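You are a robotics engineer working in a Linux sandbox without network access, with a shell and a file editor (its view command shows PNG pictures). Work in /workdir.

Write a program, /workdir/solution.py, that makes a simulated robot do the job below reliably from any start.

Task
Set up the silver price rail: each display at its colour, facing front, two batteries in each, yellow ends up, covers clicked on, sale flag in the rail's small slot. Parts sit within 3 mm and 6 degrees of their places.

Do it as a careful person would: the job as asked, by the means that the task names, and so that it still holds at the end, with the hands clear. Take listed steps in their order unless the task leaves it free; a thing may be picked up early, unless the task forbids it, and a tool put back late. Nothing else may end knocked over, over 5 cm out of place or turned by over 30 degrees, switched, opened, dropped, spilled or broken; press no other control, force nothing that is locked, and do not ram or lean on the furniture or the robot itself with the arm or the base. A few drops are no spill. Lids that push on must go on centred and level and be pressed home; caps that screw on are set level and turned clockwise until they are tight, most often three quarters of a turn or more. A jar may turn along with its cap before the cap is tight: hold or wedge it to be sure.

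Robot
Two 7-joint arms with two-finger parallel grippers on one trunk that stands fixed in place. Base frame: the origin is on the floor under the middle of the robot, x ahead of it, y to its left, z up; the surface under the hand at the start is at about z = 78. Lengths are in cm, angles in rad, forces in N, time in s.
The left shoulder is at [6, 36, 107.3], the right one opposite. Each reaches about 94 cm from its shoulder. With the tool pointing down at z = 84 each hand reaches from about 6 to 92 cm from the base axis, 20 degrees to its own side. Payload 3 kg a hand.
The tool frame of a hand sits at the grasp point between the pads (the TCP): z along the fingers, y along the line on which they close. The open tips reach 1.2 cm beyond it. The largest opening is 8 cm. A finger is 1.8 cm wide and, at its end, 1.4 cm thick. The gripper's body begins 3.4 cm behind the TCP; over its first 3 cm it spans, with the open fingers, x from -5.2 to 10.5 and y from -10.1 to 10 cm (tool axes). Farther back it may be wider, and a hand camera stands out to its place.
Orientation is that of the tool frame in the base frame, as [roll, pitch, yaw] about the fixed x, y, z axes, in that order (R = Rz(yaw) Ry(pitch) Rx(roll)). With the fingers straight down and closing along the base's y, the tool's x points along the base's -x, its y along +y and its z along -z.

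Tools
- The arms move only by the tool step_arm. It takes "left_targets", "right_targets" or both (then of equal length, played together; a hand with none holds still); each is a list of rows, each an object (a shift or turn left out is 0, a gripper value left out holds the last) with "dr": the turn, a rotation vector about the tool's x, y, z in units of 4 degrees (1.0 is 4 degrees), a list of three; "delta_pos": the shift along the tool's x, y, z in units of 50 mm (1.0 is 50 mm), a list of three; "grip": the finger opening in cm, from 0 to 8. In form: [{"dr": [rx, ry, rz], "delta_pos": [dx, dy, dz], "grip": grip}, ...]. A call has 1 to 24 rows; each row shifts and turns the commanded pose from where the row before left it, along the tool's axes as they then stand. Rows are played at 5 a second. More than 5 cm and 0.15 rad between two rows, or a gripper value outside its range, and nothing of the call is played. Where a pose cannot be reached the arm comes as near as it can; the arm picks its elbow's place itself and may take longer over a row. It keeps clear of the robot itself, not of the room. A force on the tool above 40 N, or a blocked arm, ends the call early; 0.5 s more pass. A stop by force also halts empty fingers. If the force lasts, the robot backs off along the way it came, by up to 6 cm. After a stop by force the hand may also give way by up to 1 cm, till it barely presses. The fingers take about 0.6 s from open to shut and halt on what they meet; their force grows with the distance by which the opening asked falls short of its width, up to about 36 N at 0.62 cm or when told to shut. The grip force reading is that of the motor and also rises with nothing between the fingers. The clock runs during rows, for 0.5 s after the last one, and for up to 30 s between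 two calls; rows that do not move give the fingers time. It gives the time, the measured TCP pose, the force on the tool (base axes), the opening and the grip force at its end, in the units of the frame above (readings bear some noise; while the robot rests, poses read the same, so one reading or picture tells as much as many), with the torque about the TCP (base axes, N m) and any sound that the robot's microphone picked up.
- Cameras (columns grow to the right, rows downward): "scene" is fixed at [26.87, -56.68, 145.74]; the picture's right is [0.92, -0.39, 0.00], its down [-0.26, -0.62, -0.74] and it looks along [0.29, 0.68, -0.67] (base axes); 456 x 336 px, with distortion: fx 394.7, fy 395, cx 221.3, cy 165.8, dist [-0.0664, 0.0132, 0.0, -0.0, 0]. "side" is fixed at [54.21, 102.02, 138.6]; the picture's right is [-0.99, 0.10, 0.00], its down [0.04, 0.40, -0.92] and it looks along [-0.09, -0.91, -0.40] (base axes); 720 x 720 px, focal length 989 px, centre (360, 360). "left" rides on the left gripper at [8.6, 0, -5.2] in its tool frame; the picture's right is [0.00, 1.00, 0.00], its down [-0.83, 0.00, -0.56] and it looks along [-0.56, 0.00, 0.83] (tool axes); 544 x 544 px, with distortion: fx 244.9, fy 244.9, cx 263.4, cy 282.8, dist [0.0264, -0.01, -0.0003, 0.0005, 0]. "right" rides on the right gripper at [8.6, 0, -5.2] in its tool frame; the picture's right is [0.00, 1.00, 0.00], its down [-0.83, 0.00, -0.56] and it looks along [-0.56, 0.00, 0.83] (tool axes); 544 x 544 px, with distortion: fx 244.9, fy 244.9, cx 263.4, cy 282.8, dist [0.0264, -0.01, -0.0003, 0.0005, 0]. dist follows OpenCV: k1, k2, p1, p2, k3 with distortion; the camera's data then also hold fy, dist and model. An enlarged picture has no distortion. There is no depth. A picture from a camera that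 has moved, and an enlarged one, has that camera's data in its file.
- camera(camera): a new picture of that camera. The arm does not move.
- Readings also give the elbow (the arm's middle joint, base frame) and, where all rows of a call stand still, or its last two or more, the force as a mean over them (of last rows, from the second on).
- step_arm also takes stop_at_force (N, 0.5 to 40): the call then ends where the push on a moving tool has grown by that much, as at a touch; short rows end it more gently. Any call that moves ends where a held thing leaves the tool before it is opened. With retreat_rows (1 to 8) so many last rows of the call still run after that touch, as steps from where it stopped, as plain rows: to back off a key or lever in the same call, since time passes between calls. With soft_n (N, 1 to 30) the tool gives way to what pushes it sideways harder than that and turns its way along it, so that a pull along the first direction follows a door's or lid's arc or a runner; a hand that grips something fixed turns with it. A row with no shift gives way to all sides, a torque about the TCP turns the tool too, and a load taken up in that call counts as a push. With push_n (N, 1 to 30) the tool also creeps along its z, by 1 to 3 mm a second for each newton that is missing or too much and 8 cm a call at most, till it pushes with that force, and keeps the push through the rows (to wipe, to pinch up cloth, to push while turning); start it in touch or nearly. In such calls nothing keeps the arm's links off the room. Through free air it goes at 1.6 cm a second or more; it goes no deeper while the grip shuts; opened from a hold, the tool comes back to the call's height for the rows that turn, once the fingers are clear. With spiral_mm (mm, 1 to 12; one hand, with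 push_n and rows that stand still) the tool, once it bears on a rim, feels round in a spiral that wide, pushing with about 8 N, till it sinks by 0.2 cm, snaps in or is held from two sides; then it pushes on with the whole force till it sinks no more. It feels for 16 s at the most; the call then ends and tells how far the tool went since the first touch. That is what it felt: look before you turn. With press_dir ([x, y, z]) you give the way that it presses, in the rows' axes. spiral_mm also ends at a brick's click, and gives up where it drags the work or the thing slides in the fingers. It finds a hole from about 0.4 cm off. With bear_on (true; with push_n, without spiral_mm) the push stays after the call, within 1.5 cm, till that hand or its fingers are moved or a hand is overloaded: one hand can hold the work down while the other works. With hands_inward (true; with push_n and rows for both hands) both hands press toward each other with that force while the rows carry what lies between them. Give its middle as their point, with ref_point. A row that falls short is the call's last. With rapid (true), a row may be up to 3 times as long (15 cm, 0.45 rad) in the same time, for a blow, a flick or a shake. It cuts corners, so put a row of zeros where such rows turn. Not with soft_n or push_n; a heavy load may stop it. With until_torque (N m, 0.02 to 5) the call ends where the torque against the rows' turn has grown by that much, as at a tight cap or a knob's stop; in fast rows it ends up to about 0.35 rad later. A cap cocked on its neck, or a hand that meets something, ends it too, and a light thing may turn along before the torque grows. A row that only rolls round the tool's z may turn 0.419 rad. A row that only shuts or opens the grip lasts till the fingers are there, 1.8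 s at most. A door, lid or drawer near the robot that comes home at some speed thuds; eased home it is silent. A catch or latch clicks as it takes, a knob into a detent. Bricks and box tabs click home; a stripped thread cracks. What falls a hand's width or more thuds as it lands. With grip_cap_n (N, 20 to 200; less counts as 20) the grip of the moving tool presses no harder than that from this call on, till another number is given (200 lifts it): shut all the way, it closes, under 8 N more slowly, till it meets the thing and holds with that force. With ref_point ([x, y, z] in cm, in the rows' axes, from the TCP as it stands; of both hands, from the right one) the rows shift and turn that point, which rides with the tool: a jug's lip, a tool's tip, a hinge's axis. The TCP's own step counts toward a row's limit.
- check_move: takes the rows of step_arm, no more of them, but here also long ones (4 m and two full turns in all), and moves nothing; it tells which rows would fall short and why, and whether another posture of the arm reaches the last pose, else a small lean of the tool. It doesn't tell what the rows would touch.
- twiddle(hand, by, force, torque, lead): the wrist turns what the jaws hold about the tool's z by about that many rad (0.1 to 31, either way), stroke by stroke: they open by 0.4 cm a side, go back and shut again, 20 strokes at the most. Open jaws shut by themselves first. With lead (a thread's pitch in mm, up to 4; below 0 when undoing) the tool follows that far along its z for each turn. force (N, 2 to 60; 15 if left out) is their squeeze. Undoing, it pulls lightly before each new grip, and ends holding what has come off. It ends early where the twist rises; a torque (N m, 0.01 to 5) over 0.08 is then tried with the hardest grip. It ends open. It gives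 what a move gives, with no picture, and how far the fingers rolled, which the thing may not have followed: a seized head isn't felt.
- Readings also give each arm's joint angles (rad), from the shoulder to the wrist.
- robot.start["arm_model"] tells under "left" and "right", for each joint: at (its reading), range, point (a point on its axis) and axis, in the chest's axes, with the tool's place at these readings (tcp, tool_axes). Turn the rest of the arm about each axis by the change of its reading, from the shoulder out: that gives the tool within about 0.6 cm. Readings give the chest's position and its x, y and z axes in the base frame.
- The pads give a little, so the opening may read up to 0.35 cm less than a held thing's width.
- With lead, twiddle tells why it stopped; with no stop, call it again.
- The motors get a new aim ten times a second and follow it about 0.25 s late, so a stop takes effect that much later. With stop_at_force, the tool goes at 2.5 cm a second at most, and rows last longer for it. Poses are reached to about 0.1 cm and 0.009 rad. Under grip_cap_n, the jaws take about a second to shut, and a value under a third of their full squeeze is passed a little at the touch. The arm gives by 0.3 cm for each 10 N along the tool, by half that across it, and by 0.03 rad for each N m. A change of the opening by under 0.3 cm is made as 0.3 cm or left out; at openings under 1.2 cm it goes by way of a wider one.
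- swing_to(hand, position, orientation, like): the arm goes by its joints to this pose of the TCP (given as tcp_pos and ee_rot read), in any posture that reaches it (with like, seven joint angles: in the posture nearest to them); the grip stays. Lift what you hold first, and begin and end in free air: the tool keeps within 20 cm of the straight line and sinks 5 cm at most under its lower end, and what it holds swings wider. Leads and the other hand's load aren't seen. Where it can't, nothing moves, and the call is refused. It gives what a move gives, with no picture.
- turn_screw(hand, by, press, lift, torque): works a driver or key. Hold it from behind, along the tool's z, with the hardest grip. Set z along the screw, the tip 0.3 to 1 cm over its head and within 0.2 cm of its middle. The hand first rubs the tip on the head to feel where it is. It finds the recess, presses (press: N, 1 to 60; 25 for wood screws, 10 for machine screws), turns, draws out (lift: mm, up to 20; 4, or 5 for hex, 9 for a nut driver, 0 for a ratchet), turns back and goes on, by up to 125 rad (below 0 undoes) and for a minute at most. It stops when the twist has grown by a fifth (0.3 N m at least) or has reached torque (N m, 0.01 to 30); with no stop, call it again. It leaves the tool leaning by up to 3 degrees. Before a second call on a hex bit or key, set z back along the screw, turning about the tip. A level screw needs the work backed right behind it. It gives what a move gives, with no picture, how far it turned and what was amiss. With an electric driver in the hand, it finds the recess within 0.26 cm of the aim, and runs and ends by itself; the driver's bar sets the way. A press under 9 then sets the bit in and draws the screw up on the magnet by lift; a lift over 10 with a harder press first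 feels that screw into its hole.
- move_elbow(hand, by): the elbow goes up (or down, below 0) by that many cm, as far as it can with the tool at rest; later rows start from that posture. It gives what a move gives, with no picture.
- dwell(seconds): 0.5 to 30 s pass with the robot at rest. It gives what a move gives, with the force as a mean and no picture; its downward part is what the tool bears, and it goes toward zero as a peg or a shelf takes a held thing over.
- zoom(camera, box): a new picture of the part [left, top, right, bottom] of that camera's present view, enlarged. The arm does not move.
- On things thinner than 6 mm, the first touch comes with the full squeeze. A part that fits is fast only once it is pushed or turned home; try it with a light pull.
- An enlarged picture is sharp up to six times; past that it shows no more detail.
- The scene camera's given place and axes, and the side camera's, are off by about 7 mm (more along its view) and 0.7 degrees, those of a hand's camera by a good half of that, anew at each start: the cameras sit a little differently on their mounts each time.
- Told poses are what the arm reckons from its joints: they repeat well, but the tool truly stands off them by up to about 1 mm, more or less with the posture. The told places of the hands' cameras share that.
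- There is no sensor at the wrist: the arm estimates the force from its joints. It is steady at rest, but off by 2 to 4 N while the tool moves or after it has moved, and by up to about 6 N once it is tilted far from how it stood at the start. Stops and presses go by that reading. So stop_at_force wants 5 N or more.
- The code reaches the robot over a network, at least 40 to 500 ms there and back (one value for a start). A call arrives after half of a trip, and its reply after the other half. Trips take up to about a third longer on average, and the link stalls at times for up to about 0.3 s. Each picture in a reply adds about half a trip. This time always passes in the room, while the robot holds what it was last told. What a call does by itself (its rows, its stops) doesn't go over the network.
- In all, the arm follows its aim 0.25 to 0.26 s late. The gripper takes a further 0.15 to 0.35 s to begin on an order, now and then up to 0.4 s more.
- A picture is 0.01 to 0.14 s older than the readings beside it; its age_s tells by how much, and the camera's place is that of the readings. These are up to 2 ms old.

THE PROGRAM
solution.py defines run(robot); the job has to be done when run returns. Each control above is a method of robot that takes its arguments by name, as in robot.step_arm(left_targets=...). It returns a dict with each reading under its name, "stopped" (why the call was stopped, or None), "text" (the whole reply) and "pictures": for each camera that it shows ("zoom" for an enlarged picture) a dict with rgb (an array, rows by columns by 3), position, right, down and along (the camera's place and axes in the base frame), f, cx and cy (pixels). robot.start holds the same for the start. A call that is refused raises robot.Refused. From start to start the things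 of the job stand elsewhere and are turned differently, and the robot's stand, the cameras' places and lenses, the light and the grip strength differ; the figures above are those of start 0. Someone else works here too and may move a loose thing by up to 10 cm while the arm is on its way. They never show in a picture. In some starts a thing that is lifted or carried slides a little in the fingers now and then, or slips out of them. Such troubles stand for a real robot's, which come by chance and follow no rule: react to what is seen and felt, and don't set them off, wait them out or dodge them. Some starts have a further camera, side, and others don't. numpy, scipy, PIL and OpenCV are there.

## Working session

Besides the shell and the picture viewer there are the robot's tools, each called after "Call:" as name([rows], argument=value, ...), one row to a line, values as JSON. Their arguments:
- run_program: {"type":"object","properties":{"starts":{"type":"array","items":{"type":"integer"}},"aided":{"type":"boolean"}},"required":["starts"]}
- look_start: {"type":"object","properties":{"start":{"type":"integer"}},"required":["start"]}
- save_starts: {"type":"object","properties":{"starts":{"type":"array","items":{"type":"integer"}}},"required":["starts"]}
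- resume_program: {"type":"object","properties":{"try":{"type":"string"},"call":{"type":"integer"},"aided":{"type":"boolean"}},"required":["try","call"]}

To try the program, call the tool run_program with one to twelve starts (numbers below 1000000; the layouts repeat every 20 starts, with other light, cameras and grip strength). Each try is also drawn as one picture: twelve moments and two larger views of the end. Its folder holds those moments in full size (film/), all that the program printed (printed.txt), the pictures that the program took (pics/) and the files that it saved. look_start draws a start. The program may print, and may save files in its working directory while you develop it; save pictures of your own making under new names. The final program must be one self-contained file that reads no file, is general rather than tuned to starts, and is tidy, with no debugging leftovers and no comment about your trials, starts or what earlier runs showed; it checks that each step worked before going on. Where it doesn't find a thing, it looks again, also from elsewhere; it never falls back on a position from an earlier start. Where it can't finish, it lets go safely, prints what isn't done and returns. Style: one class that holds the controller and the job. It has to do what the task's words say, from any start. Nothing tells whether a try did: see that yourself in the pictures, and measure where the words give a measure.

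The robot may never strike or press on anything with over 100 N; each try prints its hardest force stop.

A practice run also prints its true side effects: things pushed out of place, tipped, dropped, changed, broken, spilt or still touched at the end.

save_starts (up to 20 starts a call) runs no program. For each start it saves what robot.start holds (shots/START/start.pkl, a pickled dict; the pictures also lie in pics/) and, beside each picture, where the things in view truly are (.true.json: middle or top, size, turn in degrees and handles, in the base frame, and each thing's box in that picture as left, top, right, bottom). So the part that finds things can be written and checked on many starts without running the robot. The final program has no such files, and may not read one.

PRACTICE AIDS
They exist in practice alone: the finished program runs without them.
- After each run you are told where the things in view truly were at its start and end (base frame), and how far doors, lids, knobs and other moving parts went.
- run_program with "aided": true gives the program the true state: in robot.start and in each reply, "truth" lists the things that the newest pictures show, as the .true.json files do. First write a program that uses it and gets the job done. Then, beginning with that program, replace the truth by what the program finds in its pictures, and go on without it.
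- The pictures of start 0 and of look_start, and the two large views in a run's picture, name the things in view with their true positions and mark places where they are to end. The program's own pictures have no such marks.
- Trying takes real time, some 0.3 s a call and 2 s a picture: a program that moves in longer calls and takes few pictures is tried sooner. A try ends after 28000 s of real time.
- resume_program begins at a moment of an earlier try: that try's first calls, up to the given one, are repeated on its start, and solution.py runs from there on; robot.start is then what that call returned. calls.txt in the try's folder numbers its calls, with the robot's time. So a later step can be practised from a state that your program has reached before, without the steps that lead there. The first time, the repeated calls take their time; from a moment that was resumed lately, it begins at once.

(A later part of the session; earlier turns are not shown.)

Call:
run_program(starts=[70,71,72,73,74,75,76,77,78,79,68,69], aided=true)

```text
start 70: the program ran to its end; ended at 1360 s after 587 calls; force stops 0; side effects: none; picture: runs/059_start70/film.png
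truly, at the start (base frame, cm): price display middle [48.5, 19.1, 82.0], turned -90.0 degrees; battery middle [48.0, -1.0, 81.9], turned -90.0 degrees; battery middle [48.0, -5.5, 81.9], turned -90.0 degrees; price display middle [48.5, 7.7, 82.0], turned -90.0 degrees; battery middle [48.0, -10.0, 81.9], turned -90.0 degrees; battery middle [43.0, -1.0, 81.9], turned -90.0 degrees; price display middle [48.5, 30.5, 82.0], turned -90.0 degrees; battery middle [43.0, -5.5, 81.9], turned -90.0 degrees; battery middle [43.0, -10.0, 81.9], turned -90.0 degrees; sale flag middle [56.8, -8.5, 83.6], turned -90.0 degrees; battery cover middle [42.5, 19.1, 80.4], turned -90.0 degrees; battery cover middle [42.5, 7.7, 80.4], turned -90.0 degrees; battery cover middle [41.4, 31.8, 80.4], turned 88.0 degrees; delivery note middle [69.4, -5.0, 78.0], turned -95.0 degrees; crumpled paper middle [68.1, 9.4, 79.6]; spray bottle trigger middle [84.8, 17.0, 100.5], turned to -0.0 degrees (shut 0.0, open 20.0)
truly, at the end (base frame, cm): price display middle [57.5, 28.5, 84.4], turned -90.0 degrees; battery middle [57.5, 26.5, 86.6], turned -90.0 degrees; battery middle [57.5, 16.5, 86.6], turned -82.0 degrees; price display middle [57.5, 18.5, 84.4], turned -90.0 degrees; battery middle [57.5, 6.4, 86.6], turned -42.0 degrees; battery middle [57.5, 30.5, 86.6], turned 56.0 degrees; price display middle [57.5, 8.5, 84.4], turned -90.0 degrees; battery middle [57.5, 20.5, 86.6], turned -45.0 degrees; battery middle [57.5, 10.5, 86.6], turned -34.0 degrees; sale flag middle [57.6, 1.0, 85.8], turned -90.0 degrees; battery cover middle [57.5, 18.5, 88.2], turned -90.0 degrees; battery cover middle [57.5, 8.5, 88.2], turned -90.0 degrees; battery cover middle [57.5, 28.5, 88.2],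 turned 90.0 degrees
truly, parts that move: spray bottle trigger turns from 0 (shut) to 20 (open) degrees: -0 at the start, -0 to -0 on the way, -0 at the end; right bench drawer slides from 0 (shut) to 380 (open) mm: 0 at the start, 0 to 0 on the way, 0 at the end
dL1; dL1; dL0- DROP@75 [-4.  0. 15.] refind@76 [-9.7 -1.7 -0.4] up-0.0; bL1; bL0- DROP@121 [-10. -19.  13.] refind@122 [-11.1 -20.7   2.5] up1.0; bL1; bL1; bL0- DROP@182 [-14. -17.  13.] refind@183 [-21.3 -12.2  -2.4] up-0.0; bL1 pass@205 ok; cL0- DROP@240 [-8. -8. 11.] refind@241 [-10.1  -7.9   1. ] up0.9; cL1; cL0- shove@277 c-0.1 [ -6.5 -11.9]>[ -9.7 -12.9] l z-1.00 refind@285 [-11.1  -8.    1. ] up0.9; cL0- shove@309 c0.6 [-6.9 -8. ]>[-9.7 -8. ] l z-1.00 refind@317 [-11.9  -8.    0.9] up0.9; cL1; dL0- shove@354 c1.9 [-14.5  -5.2]>[-10.1  -7.1] l z-1.00 refind@362 [-7.6 -1.2 -0.4] up-0.0; dL2 pass@381 ok pass@394 ok; bL0- DROP@438 [ -8. -19.  13.] refind@439 [ -8.6 -19.    2.5] up1.0; bL1; bL1; cL0- DROP@504 [-10.   3.  11.] refind@505 [-11.8   3.   -0.5] up1.0; cL1; sL0- DROP@552 [ -1. -25.  19.] refind@553 [ -0.1 -24.5   2.6] up1.0; sL1; The price rail is set up.
real 3615 cpu 333 pics 201

start 71: the program ran to its end; ended at 926 s after 476 calls; force stops 0; side effects: none; picture: runs/059_start71/film.png
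truly, at the start (base frame, cm): price display middle [43.5, 14.1, 82.0], turned -90.0 degrees; battery middle [43.0, -6.0, 81.9], turned -90.0 degrees; battery middle [43.0, -10.5, 81.9], turned -90.0 degrees; price display middle [43.5, 2.7, 82.0], turned -90.0 degrees; battery middle [43.0, -15.0, 81.9], turned -90.0 degrees; battery middle [38.0, -6.0, 81.9], turned -90.0 degrees; price display middle [43.5, 25.5, 82.0], turned -90.0 degrees; battery middle [38.0, -10.5, 81.9], turned -90.0 degrees; battery middle [38.0, -15.0, 81.9], turned -90.0 degrees; sale flag middle [51.8, -13.5, 83.6], turned -90.0 degrees; battery cover middle [37.5, 14.1, 80.4], turned -90.0 degrees; battery cover middle [37.5, 2.7, 80.4], turned -90.0 degrees; battery cover middle [37.5, 25.5, 80.4], turned -90.0 degrees; parts board middle [45.3, 6.5, 79.6], turned -90.0 degrees; price rail middle [52.5, 11.0, 80.9], turned -90.0 degrees; crumpled paper middle [63.1, 4.5, 79.6]
truly, at the end (base frame, cm): price display middle [52.6, 23.5, 84.4], turned -90.0 degrees; battery middle [52.6, 21.5, 86.6], turned -146.0 degrees; battery middle [52.5, 11.5, 86.6], turned -45.0 degrees; price display middle [52.5, 13.5, 84.4], turned -90.0 degrees; battery middle [52.5, 1.4, 86.6], turned -34.0 degrees; battery middle [52.6, 25.5, 86.6], turned -45.0 degrees; price display middle [52.5, 3.5, 84.4], turned -90.0 degrees; battery middle [52.5, 15.5, 86.6], turned -90.0 degrees; battery middle [52.5, 5.5, 86.6], turned -34.0 degrees; sale flag middle [52.5, -4.0, 85.8], turned -90.0 degrees; battery cover middle [52.5, 13.5, 88.2], turned -90.0 degrees; battery cover middle [52.5, 3.5, 88.2], turned -90.0 degrees; battery cover middle [52.6, 23.5, 88.2], turned -90.0 degrees
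truly, parts that move: right bench drawer slides from 0 (shut) to 380 (open) mm: 0 at the start, 0 to 0 on the way, 0 at the end
dR1; dL0- DROP@55 [-7.  7. 14.] refind@56 [-8.2  4.3  2. ] up1.0; dL1; dL1; bR0- SLIP@117 z93.69 refind@118 [ -9.4 -26.    1. ] up1.0; bR1; bR0- DROP@161 [-12. -21.  13.] refind@162 [-12.5 -22.5   2.5] up1.0; bR0- SLIP@181 z87.71 refind@182 [-12.6 -22.4   2.5] up1.0; bR1; bR1; bR1; bR0- DROP@266 [ -9. -17.  10.] refind@267 [ -9.5 -17.    1. ] up1.0; bR1; bL1; cL0- DROP@335 [-6. -8. 11.] refind@336 [-13.1  -9.1  -0.4] up-0.0; cL1; cL1; cL1 pass@403 ok pass@416 ok; sL1; The price rail is set up.
real 3031 cpu 167 pics 165

start 72: the program ran to its end; ended at 1030 s after 532 calls; force stops 0; side effects: none; picture: runs/059_start72/film.png
truly, at the start (base frame, cm): price display middle [48.5, 9.1, 82.0], turned -90.0 degrees; battery middle [48.0, -11.0, 81.9], turned -90.0 degrees; battery middle [48.0, -15.5, 81.9], turned -90.0 degrees; price display middle [48.5, -2.3, 82.0], turned -90.0 degrees; battery middle [48.0, -20.0, 81.9], turned -90.0 degrees; battery middle [43.0, -11.0, 81.9], turned -90.0 degrees; price display middle [48.5, 20.5, 82.0], turned -90.0 degrees; battery middle [43.0, -15.5, 81.9], turned -90.0 degrees; battery middle [43.0, -20.0, 81.9], turned -90.0 degrees; sale flag middle [56.8, -18.5, 83.6], turned -90.0 degrees; battery cover middle [41.1, 8.3, 80.4], turned 115.0 degrees; battery cover middle [42.5, -2.3, 80.4], turned -90.0 degrees; battery cover middle [42.5, 20.5, 80.4], turned -90.0 degrees; price rail middle [57.5, 6.0, 80.9], turned -90.0 degrees; delivery note middle [69.4, -15.0, 78.0], turned -95.0 degrees; parts board middle [50.3, 1.5, 79.6], turned -90.0 degrees
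truly, at the end (base frame, cm): price display middle [57.5, 18.4, 84.4], turned -90.0 degrees; battery middle [57.5, 16.4, 86.6], turned -41.0 degrees; battery middle [57.5, 6.5, 86.6], turned -33.0 degrees; price display middle [57.5, 8.5, 84.4], turned -90.0 degrees; battery middle [57.5, -3.6, 86.6], turned -137.0 degrees; battery middle [57.5, 20.4, 86.6], turned -45.0 degrees; price display middle [57.5, -1.6, 84.4], turned -90.0 degrees; battery middle [57.4, 10.5, 86.6], turned -46.0 degrees; battery middle [57.5, 0.4, 86.6], turned -90.0 degrees; sale flag middle [57.5, -9.0, 85.8], turned -90.0 degrees; battery cover middle [57.5, 8.5, 88.2], turned 90.0 degrees; battery cover middle [57.5, -1.6, 88.2], turned -90.0 degrees; battery cover middle [57.5, 18.4, 88.2], turned -90.0 degrees
truly, parts that move: right bench drawer slides from 0 (shut) to 380 (open) mm: 0 at the start, 0 to 0 on the way, 0 at the end
dR1; dL0- DROP@55 [-5. 10. 14.] refind@56 [-10.    8.6  -0.3] up-0.0; dL0- DROP@79 [-8. -7. 15.] refind@80 [-8.  -6.8  1.9] up1.0; dL1; dL0- shove@112 c0.2 [-5.2  5.2]>[-8.3  3.6] l z-0.96 refind@120 [-11.8   8.7  -0.3] up-0.0; dR1 pass@141 ok pass@154 ok; bR0- DROP@188 [ -9. -26.  13.] refind@189 [ -9.4 -26.    1.1] up1.0; bR1; bR1; bR0- DROP@249 [-10. -22.  10.] refind@250 [ -9.4 -21.5   1.1] up1.0; bR1; bR1; bR1; bL1; cL1; cL0- DROP@381 [-15.   2.  11.] refind@382 [-15.    2.2  -0.5] up1.0; cL0- nofit cov M165 0.34 nograsp@401 refind@402 [-13.7  -3.7  -0.5] up1.0; cL0- DROP@422 [-15.  15.  10.] refind@423 [-15.6  14.5  -0.5] up1.0; cL1; cL1; sR0- DROP@495 [ -1. -24.  16.] refind@496 [ -0.3 -24.5   2.7] up1.0; sR1; The price rail is set up.
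real 3180 cpu 204 pics 181

start 73: the program ran to its end; ended at 1252 s after 610 calls; force stops 0; side effects: none; picture: runs/059_start73/film.png
truly, at the start (base frame, cm): price display middle [43.5, 14.1, 82.0], turned -90.0 degrees; battery middle [43.0, -6.0, 81.9], turned -90.0 degrees; battery middle [43.0, -10.5, 81.9], turned -90.0 degrees; price display middle [43.5, 2.7, 82.0], turned -90.0 degrees; battery middle [43.0, -15.0, 81.9], turned -90.0 degrees; battery middle [38.0, -6.0, 81.9], turned -90.0 degrees; price display middle [43.5, 25.5, 82.0], turned -90.0 degrees; battery middle [38.0, -10.5, 81.9], turned -90.0 degrees; battery middle [38.0, -15.0, 81.9], turned -90.0 degrees; sale flag middle [51.8, -13.5, 83.6], turned -90.0 degrees; battery cover middle [37.5, 14.1, 80.4], turned -90.0 degrees; battery cover middle [37.5, 2.7, 80.4], turned -90.0 degrees; battery cover middle [36.1, 27.3, 80.4], turned -176.0 degrees; delivery note middle [64.4, -10.0, 78.0], turned -95.0 degrees; spray bottle trigger middle [79.8, 12.0, 100.5], turned to -0.0 degrees (shut 0.0, open 20.0); crumpled paper middle [63.1, 4.4, 79.6]
truly, at the end (base frame, cm): price display middle [52.5, 23.5, 84.4], turned -90.0 degrees; battery middle [52.5, 21.5, 86.6], turned -134.0 degrees; battery middle [52.5, 11.5, 86.6], turned -80.0 degrees; price display middle [52.5, 13.5, 84.4], turned -90.0 degrees; battery middle [43.0, -15.0, 81.9], turned -90.0 degrees; battery middle [52.5, 25.5, 86.6], turned -124.0 degrees; price display middle [47.5, 26.8, 82.1], turned -91.0 degrees; battery middle [52.5, 15.5, 86.6], turned 144.0 degrees; battery middle [38.0, -15.0, 81.9], turned -90.0 degrees; sale flag middle [52.5, -4.0, 85.8], turned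 -90.0 degrees; battery cover middle [52.5, 13.5, 88.2], turned -91.0 degrees; battery cover middle [37.6, 3.3, 80.4], turned -91.0 degrees; battery cover middle [52.5, 23.5, 88.2], turned 90.0 degrees
truly, parts that move: spray bottle trigger turns from 0 (shut) to 20 (open) degrees: -0 at the start, -0 to -0 on the way, -0 at the end; right bench drawer slides from 0 (shut) to 380 (open) mm: 0 at the start, 0 to 0 on the way, 0 at the end
dL0- DROP@33 [-7.  6. 14.] refind@34 [-4.7  7.3  1.3] up0.6; dL1; dL1; bL0- DROP@105 [ -6. -12.  13.] refind@106 [ -6.2 -13.2   0.5] up1.0; bL1; bR0- DROP@147 [-14. -20.  13.] refind@148 [-11.  -19.4   0.7] up-0.0; bR1; bL0- DROP@193 [-14. -16.  13.] refind@194 [-16.7 -13.   -1.1] up-0.0; bL1 pass@215 ok; bL1 pass@248 ok pass@261 ok; cL0- DROP@295 [-15.   3.  11.] refind@296 [-15.    3.   -0.7] up1.0; cL1; cL1; sL2; dL0- shove@388 c4.1 [-5.5 -0.5]>[-5.6  9.3] l z-0.96 refind@396 [-4.8 15.7  1.2] up0.6; dL0- shove@408 c2.8 [-5.7  7.9]>[-5.7 10.7] l z-0.96 refind@416 [-4.7 17.   1.2] up0.6; dL0- shove@428 c13.8 [-5.  24.4]>[-5.  21.6] l z-0.96 refind@436 [-4.9 15.7  1.1] up0.6; dL0- shove@448 c24.9 [-4.8 21.5]>[-4.8 18.7] l z-0.96 refind@456 [-5.  13.3  1.1] up0.5; dL0- shove@468 c1.8 [-5.3  5.5]>[-5.3  9. ] l z-0.96 refind@476 [-5.  15.5  1.1] up0.5; dL0- shove@488 c12.9 [-5.9  7.7]>[-5.9 10.5] l z-0.96 refind@496 [-4.9 16.8  1.2] up0.6; dL0- shove@508 c34.2 [-5.1 24.2]>[-5.1 21.4] l z-0.96 refind@516 [-5.  15.5  1.1] up0.5; dL0- shove@528 c22.9 [-5.9  7.7]>[-5.9 10.5] l z-0.96 refind@536 [-4.9 16.8  1.2] up0.6; dL0- shove@548 c44.1 [-5.1 24.3]>[-5.1 21.5] l z-0.96 refind@556 [-4.9 15.6  1.1] up0.5; dL0- shove@568 c32.9 [-5.9  7.8]>[-5.9 10.6] l z-0.96 refind@576 [-4.9 17.   1.2] up0.5; dL0- shove@588 c53.8 [-5.1 24.4]>[-5.1 21.6] l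 z-0.96 refind@596 [-5.  15.7  1.1] up0.5; 

GAVE UP display a display could not be brought home
Stopped: a display could not be brought home. Not fitted: display, battery, battery, cover.
real 3353 cpu 302 pics 200

start 74: the program ran to its end; ended at 813 s after 465 calls; force stops 0; side effects: none; picture: runs/059_start74/film.png
truly, at the start (base frame, cm): price display middle [63.5, 9.1, 82.0], turned -90.0 degrees; battery middle [63.0, -11.0, 81.9], turned -90.0 degrees; battery middle [63.0, -15.5, 81.9], turned -90.0 degrees; price display middle [63.5, -2.3, 82.0], turned -90.0 degrees; battery middle [63.0, -20.0, 81.9], turned -90.0 degrees; battery middle [58.0, -11.0, 81.9], turned -90.0 degrees; price display middle [63.5, 20.5, 82.0], turned -90.0 degrees; battery middle [58.0, -15.5, 81.9], turned -90.0 degrees; battery middle [58.0, -20.0, 81.9], turned -90.0 degrees; sale flag middle [71.8, -18.5, 83.6], turned -90.0 degrees; battery cover middle [55.6, 7.8, 80.4], turned -55.0 degrees; battery cover middle [57.5, -2.3, 80.4], turned -90.0 degrees; battery cover middle [57.5, 20.5, 80.4], turned -90.0 degrees; price rail middle [72.5, 6.0, 80.9], turned -90.0 degrees; parts board middle [65.3, 1.5, 79.6], turned -90.0 degrees; sponge middle [84.0, 10.5, 79.6]
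truly, at the end (base frame, cm): price display middle [72.5, 18.5, 84.4], turned -90.0 degrees; battery middle [72.6, 16.5, 86.6], turned -91.0 degrees; battery middle [72.6, 6.5, 86.6], turned -90.0 degrees; price display middle [72.5, 8.5, 84.4], turned -90.0 degrees; battery middle [72.6, -3.5, 86.6], turned -45.0 degrees; battery middle [72.5, 20.5, 86.6], turned -45.0 degrees; price display middle [72.5, -1.5, 84.4], turned -90.0 degrees; battery middle [72.6, 10.4, 86.6], turned -80.0 degrees; battery middle [72.6, 0.5, 86.6], turned -134.0 degrees; sale flag middle [72.5, -9.0, 85.8], turned -90.0 degrees; battery cover middle [72.5, 8.5, 88.2], turned -90.0 degrees; battery cover middle [72.5, -1.5, 88.2], turned -90.0 degrees; battery cover middle [72.5, 18.5, 88.2], turned -90.0 degrees
truly, parts that move: right bench drawer slides from 0 (shut) to 380 (open) mm: 0 at the start, 0 to 0 on the way, 0 at the end
sR1; dL1; dL0- DROP@80 [-9. 17. 13.] refind@81 [-8.9 14.6  1.2] up1.0; dL1 nofit dis M77 0.63 nofit dis M78 0.63; dL1; bR1; bR0- DROP@167 [-15. -26.  14.] refind@168 [-14.5 -25.9   0.6] up1.0; bR1; bR1; bR0- DROP@232 [-14. -21.  12.] refind@233 [-14.4 -21.3   0.7] up1.0; bL1; bR0- DROP@282 [ -9. -17.  14.] refind@283 [ -9.4 -16.2   1.6] up0.9; bL1; bL1; cL1; cL1; cL0- DROP@404 [-15.  14.  13.] refind@405 [-15.2  14.6  -0.5] up1.0; cL0- nograsp@424 refind@425 [-15.1   8.   -0.5] up1.0; cL1; The price rail is set up.
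real 2802 cpu 163 pics 160

start 75: the program ran to its end; ended at 902 s after 441 calls; force stops 0; side effects: none; picture: runs/059_start75/film.png
truly, at the start (base frame, cm): price display middle [58.5, 9.1, 82.0], turned -90.0 degrees; battery middle [58.0, -11.0, 81.9], turned -90.0 degrees; battery middle [58.0, -15.5, 81.9], turned -90.0 degrees; price display middle [58.5, -2.3, 82.0], turned -90.0 degrees; battery middle [58.0, -20.0, 81.9], turned -90.0 degrees; battery middle [53.0, -11.0, 81.9], turned -90.0 degrees; price display middle [58.5, 20.5, 82.0], turned -90.0 degrees; battery middle [53.0, -15.5, 81.9], turned -90.0 degrees; battery middle [53.0, -20.0, 81.9], turned -90.0 degrees; sale flag middle [66.8, -18.5, 83.6], turned -90.0 degrees; battery cover middle [52.5, 9.1, 80.4], turned -90.0 degrees; battery cover middle [52.5, -2.3, 80.4], turned -90.0 degrees; battery cover middle [52.5, 20.5, 80.4], turned -90.0 degrees; parts board middle [60.3, 1.5, 79.6], turned -90.0 degrees; price rail middle [67.5, 6.0, 80.9], turned -90.0 degrees; delivery note middle [79.4, -15.0, 78.0], turned -95.0 degrees
truly, at the end (base frame, cm): price display middle [67.6, 18.5, 84.4], turned -90.0 degrees; battery middle [67.6, 16.5, 86.6], turned -90.0 degrees; battery middle [67.5, 6.5, 86.6], turned -90.0 degrees; price display middle [67.5, 8.5, 84.4], turned -90.0 degrees; battery middle [67.6, -3.5, 86.6], turned -45.0 degrees; battery middle [67.6, 20.4, 86.6], turned -45.0 degrees; price display middle [67.5, -1.5, 84.4], turned -90.0 degrees; battery middle [67.5, 10.6, 86.6], turned -45.0 degrees; battery middle [67.6, 0.4, 86.6], turned -146.0 degrees; sale flag middle [67.5, -9.0, 85.8], turned -90.0 degrees; battery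 cover middle [67.5, 8.5, 88.2], turned -90.0 degrees; battery cover middle [67.5, -1.5, 88.2], turned -90.0 degrees; battery cover middle [67.6, 18.5, 88.2], turned -90.0 degrees
truly, parts that move: right bench drawer slides from 0 (shut) to 380 (open) mm: 0 at the start, 0 to 0 on the way, 0 at the end
dL1; dL1; dL0- DROP@78 [-9. -8. 11.] refind@79 [-8.9 -8.2  1.1] up1.0; dL1; bR0- DROP@126 [ -6. -21.  13.] refind@127 [ -8.1 -24.1   2.5] up1.0; bR1; bR0- DROP@170 [-14. -26.  12.] refind@171 [-14.4 -26.1   1. ] up1.0; bR1; bR1; bL1; bL1; bL1; cL1; cL0- DROP@327 [-15.   3.   7.] refind@328 [-14.9   3.1  -0.5] up1.0; cL1; cL1; sR0- DROP@406 [ -1. -24.  14.] refind@407 [ -0.7 -24.5   2.7] up1.0; sR1; The price rail is set up.
real 2759 cpu 154 pics 155

start 76: the program ran to its end; ended at 859 s after 485 calls; force stops 0; side effects: none; picture: runs/059_start76/film.png
truly, at the start (base frame, cm): price display middle [58.5, 14.1, 82.0], turned -90.0 degrees; battery middle [58.0, -6.0, 81.9], turned -90.0 degrees; battery middle [58.0, -10.5, 81.9], turned -90.0 degrees; price display middle [58.5, 2.7, 82.0], turned -90.0 degrees; battery middle [58.0, -15.0, 81.9], turned -90.0 degrees; battery middle [53.0, -6.0, 81.9], turned -90.0 degrees; price display middle [58.5, 25.5, 82.0], turned -90.0 degrees; battery middle [53.0, -10.5, 81.9], turned -90.0 degrees; battery middle [53.0, -15.0, 81.9], turned -90.0 degrees; sale flag middle [66.8, -13.5, 83.6], turned -90.0 degrees; battery cover middle [52.5, 14.1, 80.4], turned -90.0 degrees; battery cover middle [52.5, 2.7, 80.4], turned -90.0 degrees; battery cover middle [52.5, 25.5, 80.4], turned -90.0 degrees; delivery note middle [79.4, -10.0, 78.0], turned -95.0 degrees; parts board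 middle [60.3, 6.5, 79.6], turned -90.0 degrees; crumpled paper middle [78.1, 4.4, 79.6]
truly, at the end (base frame, cm): price display middle [67.5, 23.5, 84.4], turned -90.0 degrees; battery middle [67.4, 21.5, 86.6], turned -89.0 degrees; battery middle [67.5, 11.5, 86.6], turned -101.0 degrees; price display middle [67.5, 13.5, 84.4], turned -90.0 degrees; battery middle [67.6, 1.5, 86.6], turned -79.0 degrees; battery middle [67.4, 25.5, 86.6], turned -51.0 degrees; price display middle [67.5, 3.5, 84.4], turned -90.0 degrees; battery middle [67.5, 15.6, 86.6], turned -46.0 degrees; battery middle [67.5, 5.6, 86.6], turned -46.0 degrees; sale flag middle [67.4, -4.0, 85.8], turned -90.0 degrees; battery cover middle [67.5, 13.5, 88.2], turned -90.0 degrees; battery cover middle [67.5, 3.5, 88.2], turned -90.0 degrees; battery cover middle [67.5, 23.5, 88.2], turned -90.0 degrees
truly, parts that move: right bench drawer slides from 0 (shut) to 380 (open) mm: 0 at the start, 0 to 0 on the way, 0 at the end
sR2; dL1; dL1 nofit dis M71 0.63 nofit dis M72 0.62; dL1; bL1; bL1; bL0- DROP@164 [ -8. -19.  15.] refind@165 [ -2.6 -19.5  -1. ] up-0.0; bL1; bL1; bL0- DROP@225 [-15. -17.  15.] refind@226 [-14.1 -16.3   1.9] up0.9; bL1; bL0- pass@265 FAILED refind@271 [ -2.6 -19.6  -0.9] up-0.0; bL0- pass@292 FAILED refind@298 [ -2.5 -19.5  -1. ] up-0.0; bR1 pass@320 ok pass@333 ok; cR0- DROP@368 [-11.  -8.  13.] refind@369 [-12.8  -8.3  -0.6] up1.0; cR1; cL0- DROP@421 [-15.   3.   8.] refind@422 [-15.1   3.1  -0.6] up1.0; cL1; cL1; The price rail is set up.
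real 2908 cpu 165 pics 165

start 77: the program ran to its end; ended at 1153 s after 621 calls; force stops 0; side effects: none; picture: runs/059_start77/film.png
truly, at the start (base frame, cm): price display middle [48.5, 14.1, 82.0], turned -90.0 degrees; battery middle [48.0, -6.0, 81.9], turned -90.0 degrees; battery middle [48.0, -10.5, 81.9], turned -90.0 degrees; price display middle [48.5, 2.7, 82.0], turned -90.0 degrees; battery middle [48.0, -15.0, 81.9], turned -90.0 degrees; battery middle [43.0, -6.0, 81.9], turned -90.0 degrees; price display middle [48.5, 25.5, 82.0], turned -90.0 degrees; battery middle [43.0, -10.5, 81.9], turned -90.0 degrees; battery middle [43.0, -15.0, 81.9], turned -90.0 degrees; sale flag middle [56.8, -13.5, 83.6], turned -90.0 degrees; battery cover middle [42.5, 14.1, 80.4], turned -90.0 degrees; battery cover middle [42.5, 2.7, 80.4], turned -90.0 degrees; battery cover middle [42.5, 25.5, 80.4], turned -90.0 degrees; parts board middle [50.3, 6.5, 79.6], turned -90.0 degrees; delivery note middle [69.4, -10.0, 78.0], turned -95.0 degrees; price rail middle [57.5, 11.0, 80.9], turned -90.0 degrees
truly, at the end (base frame, cm): price display middle [57.6, 23.4, 84.4], turned -90.0 degrees; battery middle [57.5, 21.4, 86.6], turned -56.0 degrees; battery middle [57.5, 11.5, 86.6], turned -54.0 degrees; price display middle [57.5, 13.5, 84.4], turned -90.0 degrees; battery middle [57.5, 1.4, 86.6], turned -125.0 degrees; battery middle [57.6, 25.4, 86.6], turned -43.0 degrees; price display middle [57.5, 3.4, 84.4], turned -90.0 degrees; battery middle [57.5, 15.5, 86.6], turned 141.0 degrees; battery middle [57.5, 5.4, 86.6], turned -45.0 degrees; sale flag middle [57.5, -4.0, 85.8], turned -90.0 degrees; battery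 cover middle [57.5, 13.5, 88.2], turned -90.0 degrees; battery cover middle [57.5, 3.4, 88.2], turned -90.0 degrees; battery cover middle [57.6, 23.4, 88.2], turned -90.0 degrees
truly, parts that move: right bench drawer slides from 0 (shut) to 380 (open) mm: 0 at the start, 0 to 0 on the way, 0 at the end
sR1; dR0- DROP@55 [-6. -3. 16.] refind@56 [-7.5 -6.   1.9] up1.0; dR1 slid 0.9; dL1; dL0- DROP@122 [-7.  7. 18.] refind@123 [-7.7  5.2  2. ] up1.0; dL1 slid 1.4; bR0- DROP@165 [ -8. -23.  15.] refind@166 [ -8.3 -23.9   2.4] up1.0; bR1; bR1; bR0- DROP@229 [ -9. -20.  15.] refind@230 [ -8.7 -19.8   2.4] up1.0; bR0- DROP@251 [-12. -18.  15.] refind@252 [-13.1 -19.6   2.4] up1.0; bR0- SLIP@271 z89.24 refind@272 [-13.2 -19.5   2.4] up1.0; bL0- SLIP@294 z95.84 refind@295 [-11.8 -16.5   2.6] up1.0; bL0- SLIP@315 z95.78 refind@316 [-4.  -0.5  0.5] up0.8; bR0- SLIP@338 z95.96 refind@339 [ -6.6 -12.5   0.6] up1.0; bR1; bL1; bL0- DROP@404 [-13. -13.  15.] refind@405 [-13.8 -15.6   2.6] up1.0; bL1; bR1 pass@444 ok pass@457 ok nofit bat M170 0.61 pass@470 ok; cR1; cL0- DROP@535 [-15.   3.  13.] refind@536 [-15.1   3.1  -0.4] up1.0; cL1; cL0- DROP@584 [-12.  14.  13.] refind@585 [-13.1  14.3  -0.4] up1.0; cL1; The price rail is set up.
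real 3252 cpu 253 pics 213

start 78: the program ran to its end; ended at 1543 s after 720 calls; force stops 0; side effects: none; picture: runs/059_start78/film.png
truly, at the start (base frame, cm): price display middle [58.5, 14.1, 82.0], turned -90.0 degrees; battery middle [58.0, -6.0, 81.9], turned -90.0 degrees; battery middle [58.0, -10.5, 81.9], turned -90.0 degrees; price display middle [58.5, 2.7, 82.0], turned -90.0 degrees; battery middle [58.0, -15.0, 81.9], turned -90.0 degrees; battery middle [53.0, -6.0, 81.9], turned -90.0 degrees; price display middle [58.5, 25.5, 82.0], turned -90.0 degrees; battery middle [53.0, -10.5, 81.9], turned -90.0 degrees; battery middle [53.0, -15.0, 81.9], turned -90.0 degrees; sale flag middle [66.8, -13.5, 83.6], turned -90.0 degrees; battery cover middle [52.5, 14.1, 80.4], turned -90.0 degrees; battery cover middle [52.5, 2.7, 80.4], turned -90.0 degrees; battery cover middle [52.5, 25.5, 80.4], turned -90.0 degrees; delivery note middle [79.4, -10.0, 78.0], turned -95.0 degrees; price rail middle [67.5, 11.0, 80.9], turned -90.0 degrees; parts board middle [60.3, 6.5, 79.6], turned -90.0 degrees
truly, at the end (base frame, cm): price display middle [67.5, 23.5, 84.4], turned -90.0 degrees; battery middle [67.5, 21.5, 86.6], turned -89.0 degrees; battery middle [67.6, 11.5, 86.6], turned -46.0 degrees; price display middle [67.5, 13.5, 84.4], turned -90.0 degrees; battery middle [67.5, 1.6, 86.6], turned -45.0 degrees; battery middle [67.5, 25.4, 86.6], turned -46.0 degrees; price display middle [67.5, 3.5, 84.4], turned -90.0 degrees; battery middle [67.6, 15.5, 86.6], turned 11.0 degrees; battery middle [67.5, 5.5, 86.6], turned 58.0 degrees; sale flag middle [67.5, -4.0, 85.8], turned -91.0 degrees; battery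 cover middle [67.5, 13.5, 88.2], turned -90.0 degrees; battery cover middle [67.5, 3.5, 88.2], turned -90.0 degrees; battery cover middle [67.5, 23.5, 88.2], turned -90.0 degrees
truly, parts that move: right bench drawer slides from 0 (shut) to 380 (open) mm: 0 at the start, 0 to 0 on the way, 0 at the end
dL1; dL0- DROP@58 [-9.  3. 11.] refind@59 [-8.9  3.   1. ] up1.0; dL1; dL0- DROP@100 [-8. -6. 15.] refind@101 [-7.6 -5.9  1.8] up1.0; dL1; bL1; bR0- DROP@163 [-15. -26.  10.] refind@164 [-13.7 -24.4   0.8] up-0.0; bL1; bR0- DROP@210 [-15. -21.   9.] refind@211 [-14.7 -21.5   0.9] up1.0; bL1; bL0- DROP@256 [ -9. -16.  13.] refind@257 [ -8.7 -12.3  -1.2] up-0.4; bL1; bR0- nofit bat M128 0.17 nofit bat M129 0.40 nograsp@298 refind@299 [-10.7 -23.6   0.8] up-0.0; bR1 pass@319 ok nofit bat M136 0.65 pass@332 ok; bL0- shove@362 c0.3 [ -6.9 -10.5]>[ -9. -10.] l z-1.00 refind@372 [ -9.6 -12.4  -1.1] up-0.4; bR0- shove@385 c2.2 [-11.4 -10.6]>[ -9.3 -10. ] r z-1.00 refind@395 [ -8.7 -12.2  -1.2] up-0.3; cR0- DROP@415 [-15.  -8.  11.] refind@416 [-15.1  -8.2  -0.6] up1.0; cR1; cL0- DROP@469 [-15.   4.  12.] refind@472 [-10.3   4.2  -0.6] up-1.0; cL0- shove@484 c-1.4 [-8.1  7.6]>[-10.8   8. ] l z-1.00 refind@492 [-11.9   3.9  -0.6] up-1.0; cL1 pass@513 ok; sR0- DROP@556 [ -1. -23.  20.] refind@557 [ -4.8 -23.   -0.2] up0.2; bR0- shove@571 c1.6 [ -5.9 -13.6]>[ -7.  -14.5] r z-0.96 refind@579 [ -8.8 -12.2  -1.2] up-0.3; bL1 nofit bat M195 0.66 pass@598 ok; cL0- DROP@637 [-11.  14.  11.] refind@638 [-12.8  14.   -0.6] up1.0; cL1; sR1 pass@688 ok; The price rail is set up.
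real 3872 cpu 329 pics 236

start 79: the program ran to its end; ended at 651 s after 389 calls; force stops 0; side effects: none; picture: runs/059_start79/film.png
truly, at the start (base frame, cm): price display middle [48.5, 14.1, 82.0], turned -90.0 degrees; battery middle [48.0, -6.0, 81.9], turned -90.0 degrees; battery middle [48.0, -10.5, 81.9], turned -90.0 degrees; price display middle [48.5, 2.7, 82.0], turned -90.0 degrees; battery middle [48.0, -15.0, 81.9], turned -90.0 degrees; battery middle [43.0, -6.0, 81.9], turned -90.0 degrees; price display middle [48.5, 25.5, 82.0], turned -90.0 degrees; battery middle [43.0, -10.5, 81.9], turned -90.0 degrees; battery middle [43.0, -15.0, 81.9], turned -90.0 degrees; sale flag middle [56.8, -13.5, 83.6], turned -90.0 degrees; battery cover middle [42.5, 14.1, 80.4], turned -90.0 degrees; battery cover middle [42.5, 2.7, 80.4], turned -90.0 degrees; battery cover middle [42.5, 25.5, 80.4], turned -90.0 degrees; parts board middle [50.3, 6.5, 79.6], turned -90.0 degrees; price rail middle [57.5, 11.0, 80.9], turned -90.0 degrees; delivery note middle [69.4, -10.0, 78.0], turned -95.0 degrees
truly, at the end (base frame, cm): price display middle [57.5, 23.5, 84.4], turned -90.0 degrees; battery middle [57.5, 21.5, 86.6], turned -90.0 degrees; battery middle [57.5, 11.6, 86.6], turned -44.0 degrees; price display middle [57.5, 13.5, 84.4], turned -90.0 degrees; battery middle [57.5, 1.5, 86.6], turned -90.0 degrees; battery middle [57.5, 25.5, 86.6], turned -45.0 degrees; price display middle [57.5, 3.5, 84.4], turned -90.0 degrees; battery middle [57.5, 15.6, 86.6], turned -46.0 degrees; battery middle [57.5, 5.6, 86.6], turned -43.0 degrees; sale flag middle [57.5, -4.0, 85.8], turned -90.0 degrees; battery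 cover middle [57.5, 13.5, 88.2], turned -90.0 degrees; battery cover middle [57.5, 3.5, 88.2], turned -90.0 degrees; battery cover middle [57.5, 23.5, 88.2], turned -90.0 degrees
truly, parts that move: right bench drawer slides from 0 (shut) to 380 (open) mm: 0 at the start, 0 to 0 on the way, 0 at the end
dL0- DROP@32 [-9. 14. 10.] refind@33 [-8.9 14.5  1. ] up1.0; dL1; dL0- DROP@75 [-9.  3. 11.] refind@76 [-8.8  3.   1. ] up1.0; dL1; dL1; bL1; bL1; bL1; bL1; bL1; bL1; cL0- DROP@259 [-15.  -8.  11.] refind@260 [-15.1  -8.3  -0.6] up1.0; cL0- DROP@280 [-15.   3.  11.] refind@281 [-15.1   3.2  -0.6] up1.0; cL1; cL1; cL1; sL1; The price rail is set up.
real 2292 cpu 143 pics 137

start 68: the program ran to its end; ended at 1280 s after 593 calls; force stops 0; side effects: none; picture: runs/059_start68/film.png
truly, at the start (base frame, cm): price display middle [53.5, 14.1, 82.0], turned -90.0 degrees; battery middle [53.0, -6.0, 81.9], turned -90.0 degrees; battery middle [53.0, -10.5, 81.9], turned -90.0 degrees; price display middle [53.5, 2.7, 82.0], turned -90.0 degrees; battery middle [53.0, -15.0, 81.9], turned -90.0 degrees; battery middle [48.0, -6.0, 81.9], turned -90.0 degrees; price display middle [53.5, 25.5, 82.0], turned -90.0 degrees; battery middle [48.0, -10.5, 81.9], turned -90.0 degrees; battery middle [48.0, -15.0, 81.9], turned -90.0 degrees; sale flag middle [61.8, -13.5, 83.6], turned -90.0 degrees; battery cover middle [47.5, 14.1, 80.4], turned -90.0 degrees; battery cover middle [47.5, 2.7, 80.4], turned -90.0 degrees; battery cover middle [47.8, 28.0, 80.4], turned 79.0 degrees; parts board middle [55.3, 6.5, 79.6], turned -90.0 degrees; price rail middle [62.5, 11.0, 80.9], turned -90.0 degrees; delivery note middle [74.4, -10.0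, 78.0], turned -95.0 degrees
truly, at the end (base frame, cm): price display middle [62.5, 23.5, 84.4], turned -90.0 degrees; battery middle [62.5, 21.5, 86.6], turned -90.0 degrees; battery middle [53.0, -10.5, 81.9], turned -90.0 degrees; price display middle [56.1, 25.1, 81.3], turned -99.0 degrees; battery middle [62.5, 1.5, 86.6], turned 34.0 degrees; battery middle [62.5, 25.5, 86.6], turned -46.0 degrees; price display middle [62.6, 3.5, 84.4], turned -90.0 degrees; battery middle [48.0, -10.5, 81.9], turned -90.0 degrees; battery middle [62.6, 5.5, 86.6], turned -91.0 degrees; sale flag middle [62.5, -4.0, 85.8], turned -90.0 degrees; battery cover middle [47.5, 14.1, 80.4], turned -90.0 degrees; battery cover middle [62.6, 3.5, 88.2], turned -90.0 degrees; battery cover middle [62.5, 23.5, 88.2], turned 90.0 degrees
truly, parts that move: right bench drawer slides from 0 (shut) to 380 (open) mm: 0 at the start, 0 to 0 on the way, 0 at the end
dL1; dL1; dL0- DROP@75 [-5. -1. 15.] refind@76 [-3.7 -2.9  1.7] up0.8; bR0- DROP@97 [ -8. -23.  13.] refind@98 [ -5.7 -24.2  -0.7] up-0.0; bR1; bL1; bL1; cL0- DROP@184 [-8. 15. 11.] refind@185 [-10.2  15.2  -0.6] up1.0; cL0- shove@197 c-1.5 [-7.4 18.3]>[-10.   19.1] l z-1.00 refind@205 [-11.7  15.1  -0.6] up1.0; cL1; sR1; bR1 pass@270 ok nofit bat M122 0.67 pass@283 ok; cR0- DROP@318 [-15.  -8.  10.] refind@319 [-15.3  -8.3  -0.3] up1.0; cR1; dL0- shove@356 c29.7 [-4.7  4.9]>[-4.7  2.1] l z-0.96 refind@366 [-3.9 -4.4  1.6] up0.8; dL0- shove@378 c29.7 [-4.6  3.4]>[-4.7  0.6] l z-0.96 refind@386 [-4.1 -6.   1.5] up0.7; dR0- shove@398 c20.3 [ -4.7 -13.8]>[ -4.7 -11. ] r z-0.90 refind@409 [-4.3 -4.6  1.6] up0.6; dL0- shove@423 c38.5 [-4.7  3.2]>[-4.7  0.4] l z-0.96 refind@435 [-4.6 -6.1  1.3] up0.6; dL0- shove@447 c15.9 [ -5.6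 -13.9]>[-5.6  8.5] r z-0.96 refind@457 [-4.6 14.8  1.2] up0.6; dL0- shove@473 c2.7 [-5.5  7. ]>[-5.5  9.8] l z-0.96 refind@481 [-4.7 16.1  1.2] up0.6; dL0- shove@493 c14.0 [-5.  23.9]>[-5.  21.1] l z-0.96 refind@501 [-5.1 14.5  1.1] up0.6; dL0- shove@513 c11.5 [-5.5  6.7]>[-5.5  9.5] l z-0.96 refind@521 [-5.2 15.9  1. ] up0.5; dL0- shove@533 c23.4 [-5.2 22.5]>[-5.2 19.7] l z-1.00 refind@541 [-6.1 14.3  0.6] up0.4; dL0- shove@553 c13.8 [-5.5 22.1]>[-6.6 13. ] l z-0.96 refind@559 [-6.4 14.   0.4] up0.4; dL0- shove@573 c13.5 [-5.5 21.8]>[-6.6 14.8] l z-0.96 refind@579 [-6.4 14.   0.4] up0.4; 

GAVE UP display a display could not be brought home
Stopped: a display could not be brought home. Not fitted: display, battery, battery, cover.
real 3352 cpu 319 pics 185

start 69: the program ran to its end; ended at 1490 s after 655 calls; force stops 0; side effects: none; picture: runs/059_start69/film.png
truly, at the start (base frame, cm): price display middle [58.5, 4.1, 82.0], turned -90.0 degrees; battery middle [58.0, -16.0, 81.9], turned -90.0 degrees; battery middle [58.0, -20.5, 81.9], turned -90.0 degrees; price display middle [58.5, -7.3, 82.0], turned -90.0 degrees; battery middle [58.0, -25.0, 81.9], turned -90.0 degrees; battery middle [53.0, -16.0, 81.9], turned -90.0 degrees; price display middle [58.5, 15.5, 82.0], turned -90.0 degrees; battery middle [53.0, -20.5, 81.9], turned -90.0 degrees; battery middle [53.0, -25.0, 81.9], turned -90.0 degrees; sale flag middle [66.8, -23.5, 83.6], turned -90.0 degrees; battery cover middle [52.5, 4.1, 80.4], turned -90.0 degrees; battery cover middle [52.5, -7.3, 80.4], turned -90.0 degrees; battery cover middle [51.0, 16.1, 80.4], turned 151.0 degrees; parts board middle [60.2, -3.5, 79.6], turned -90.0 degrees; price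 rail middle [67.5, 1.0, 80.9], turned -90.0 degrees
truly, at the end (base frame, cm): price display middle [67.5, 13.5, 84.4], turned -90.0 degrees; battery middle [67.6, 11.5, 86.6], turned 146.0 degrees; battery middle [67.6, 1.5, 86.6], turned -90.0 degrees; price display middle [67.6, 3.5, 84.4], turned -90.0 degrees; battery middle [67.5, -8.5, 86.6], turned -96.0 degrees; battery middle [67.6, 15.4, 86.6], turned -45.0 degrees; price display middle [67.5, -6.5, 84.4], turned -90.0 degrees; battery middle [67.6, 5.4, 86.6], turned -92.0 degrees; battery middle [67.5, -4.5, 86.6], turned -91.0 degrees; sale flag middle [67.5, -14.0, 85.8], turned -90.0 degrees; battery cover middle [67.6, 3.5, 88.2], turned -90.0 degrees; battery cover middle [67.5, -6.5, 88.2], turned -90.0 degrees; battery cover middle [67.5, 13.5, 88.2], turned 90.0 degrees
truly, parts that move: right bench drawer slides from 0 (shut) to 380 (open) mm: 0 at the start, 0 to 0 on the way, 0 at the end; spray bottle trigger turns from 0 (shut) to 20 (open) degrees: -0 at the start, -0 to -0 on the way, -0 at the end
dL0- DROP@33 [-7.  9. 14.] refind@34 [-8.1 11.5  2. ] up1.0; dL1; dL0- DROP@79 [-7.  7. 14.] refind@80 [-11.8   4.8   0.6] up0.4; dL0- DROP@101 [-4.  0. 15.] refind@102 [-5.2 -1.5  2. ] up1.0; dL1; bR1 slid 0.7; bR1; bR0- DROP@190 [ -6. -15.  13.] refind@191 [ -7.  -16.6   0.6] up1.0; bR1; bR1; cR0- DROP@253 [-15.  -8.   7.] refind@254 [-15.   -8.2  -0.6] up1.0; cR1; sR0- DROP@299 [ -1. -24.  18.] refind@300 [ -0.1 -24.4   2.6] up1.0; sR1; cR0- shove@334 c3.7 [-17.9   9. ]>[-17.2   4.9] l z-0.96 refind@334 [-15.7   3.   -0.5] up1.0; cL0- shove@346 c3.9 [-17.8   9.1]>[-17.2   5.7] l z-0.96 refind@356 [-16.5   0.3  -0.4] up1.0; dR0- pass@377 ok SLIP@392 z104.46 pass@390 FAILED refind@393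 [-8.5  7.3 -0.5] up-0.0; dR1 pass@412 ok pass@426 ok; bR0- DROP@464 [ -9. -17.  12.] refind@465 [ -3.8 -18.8  -1.1] up-0.0; bL1; bR0- shove@506 c0.2 [ -4.4 -15.5]>[ -6.4 -17.2] r z-0.96 refind@516 [ -3.8 -18.6  -1. ] up0.0; bL1 pass@540 ok pass@553 ok; cL0- DROP@587 [-16.   0.  10.] refind@588 [-17.1   0.6  -0.4] up1.0; cL1; cL1; The price rail is set up.
real 3836 cpu 312 pics 217
```

```bash
cd /workdir; ls dev dev/src; cat dev/mk.sh; wc -l dev/src/*.py; ls runs | tail -5
```

```text
dev:
b1.py
b2.py
c1.py
c2.py
c3.py
c4.py
c5.py
c6.py
c7.py
c8.py
c9.py
chk.py
col1.py
e1.py
e2.py
ed.py
fit1.py
fit2.py
h.py
hx.py
last.sh
lib.py
mk.sh
mont.py
moved.py
noplan.json
off.py
one.py
p1.py
p2.py
p3.py
p4.py
p5.py
p6.py
pc.py
q1.py
q10.py
q2.py
q3.py
q4.py
q5.py
q6.py
q7.py
q8.py
q9.py
rep.py
runs.txt
s1.py
s2.py
solution_051.py
src
src_v1
src_v2
src_v3
src_v4
src_v5
src_v6
src_v7
stress.py
sx.py
t1.py
t10.py
t11.py
t12.py
t13.py
t2.py
t3.py
t4.py
t5.py
t6.py
t7.py
t8.py
t9.py
vis.py
wrap.py
x1.py
x2.py
x3.py
x4.py

dev/src:
a_head.py
b_ctl.py
c_vis.py
d_job.py
#!/bin/bash
# mk.sh [dev [state.pkl [extra.py]]] : builds solution.py from dev/src (with the dev wrapper if asked; state = resume from that dump)
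cd /workdir/dev; cat src/*.py > ../solution.py
if [ "$1" = dev ]; then cat wrap.py >> ../solution.py; [ -n "$2" ] && echo "RESUME='$2'" >> ../solution.py; [ -n "$3" ] && cat $3 >> ../solution.py; fi
python3 -m py_compile ../solution.py; rm -rf ../__pycache__
  373 dev/src/a_head.py
  233 dev/src/b_ctl.py
  260 dev/src/c_vis.py
  531 dev/src/d_job.py
 1397 total
059_start75
059_start76
059_start77
059_start78
059_start79
```

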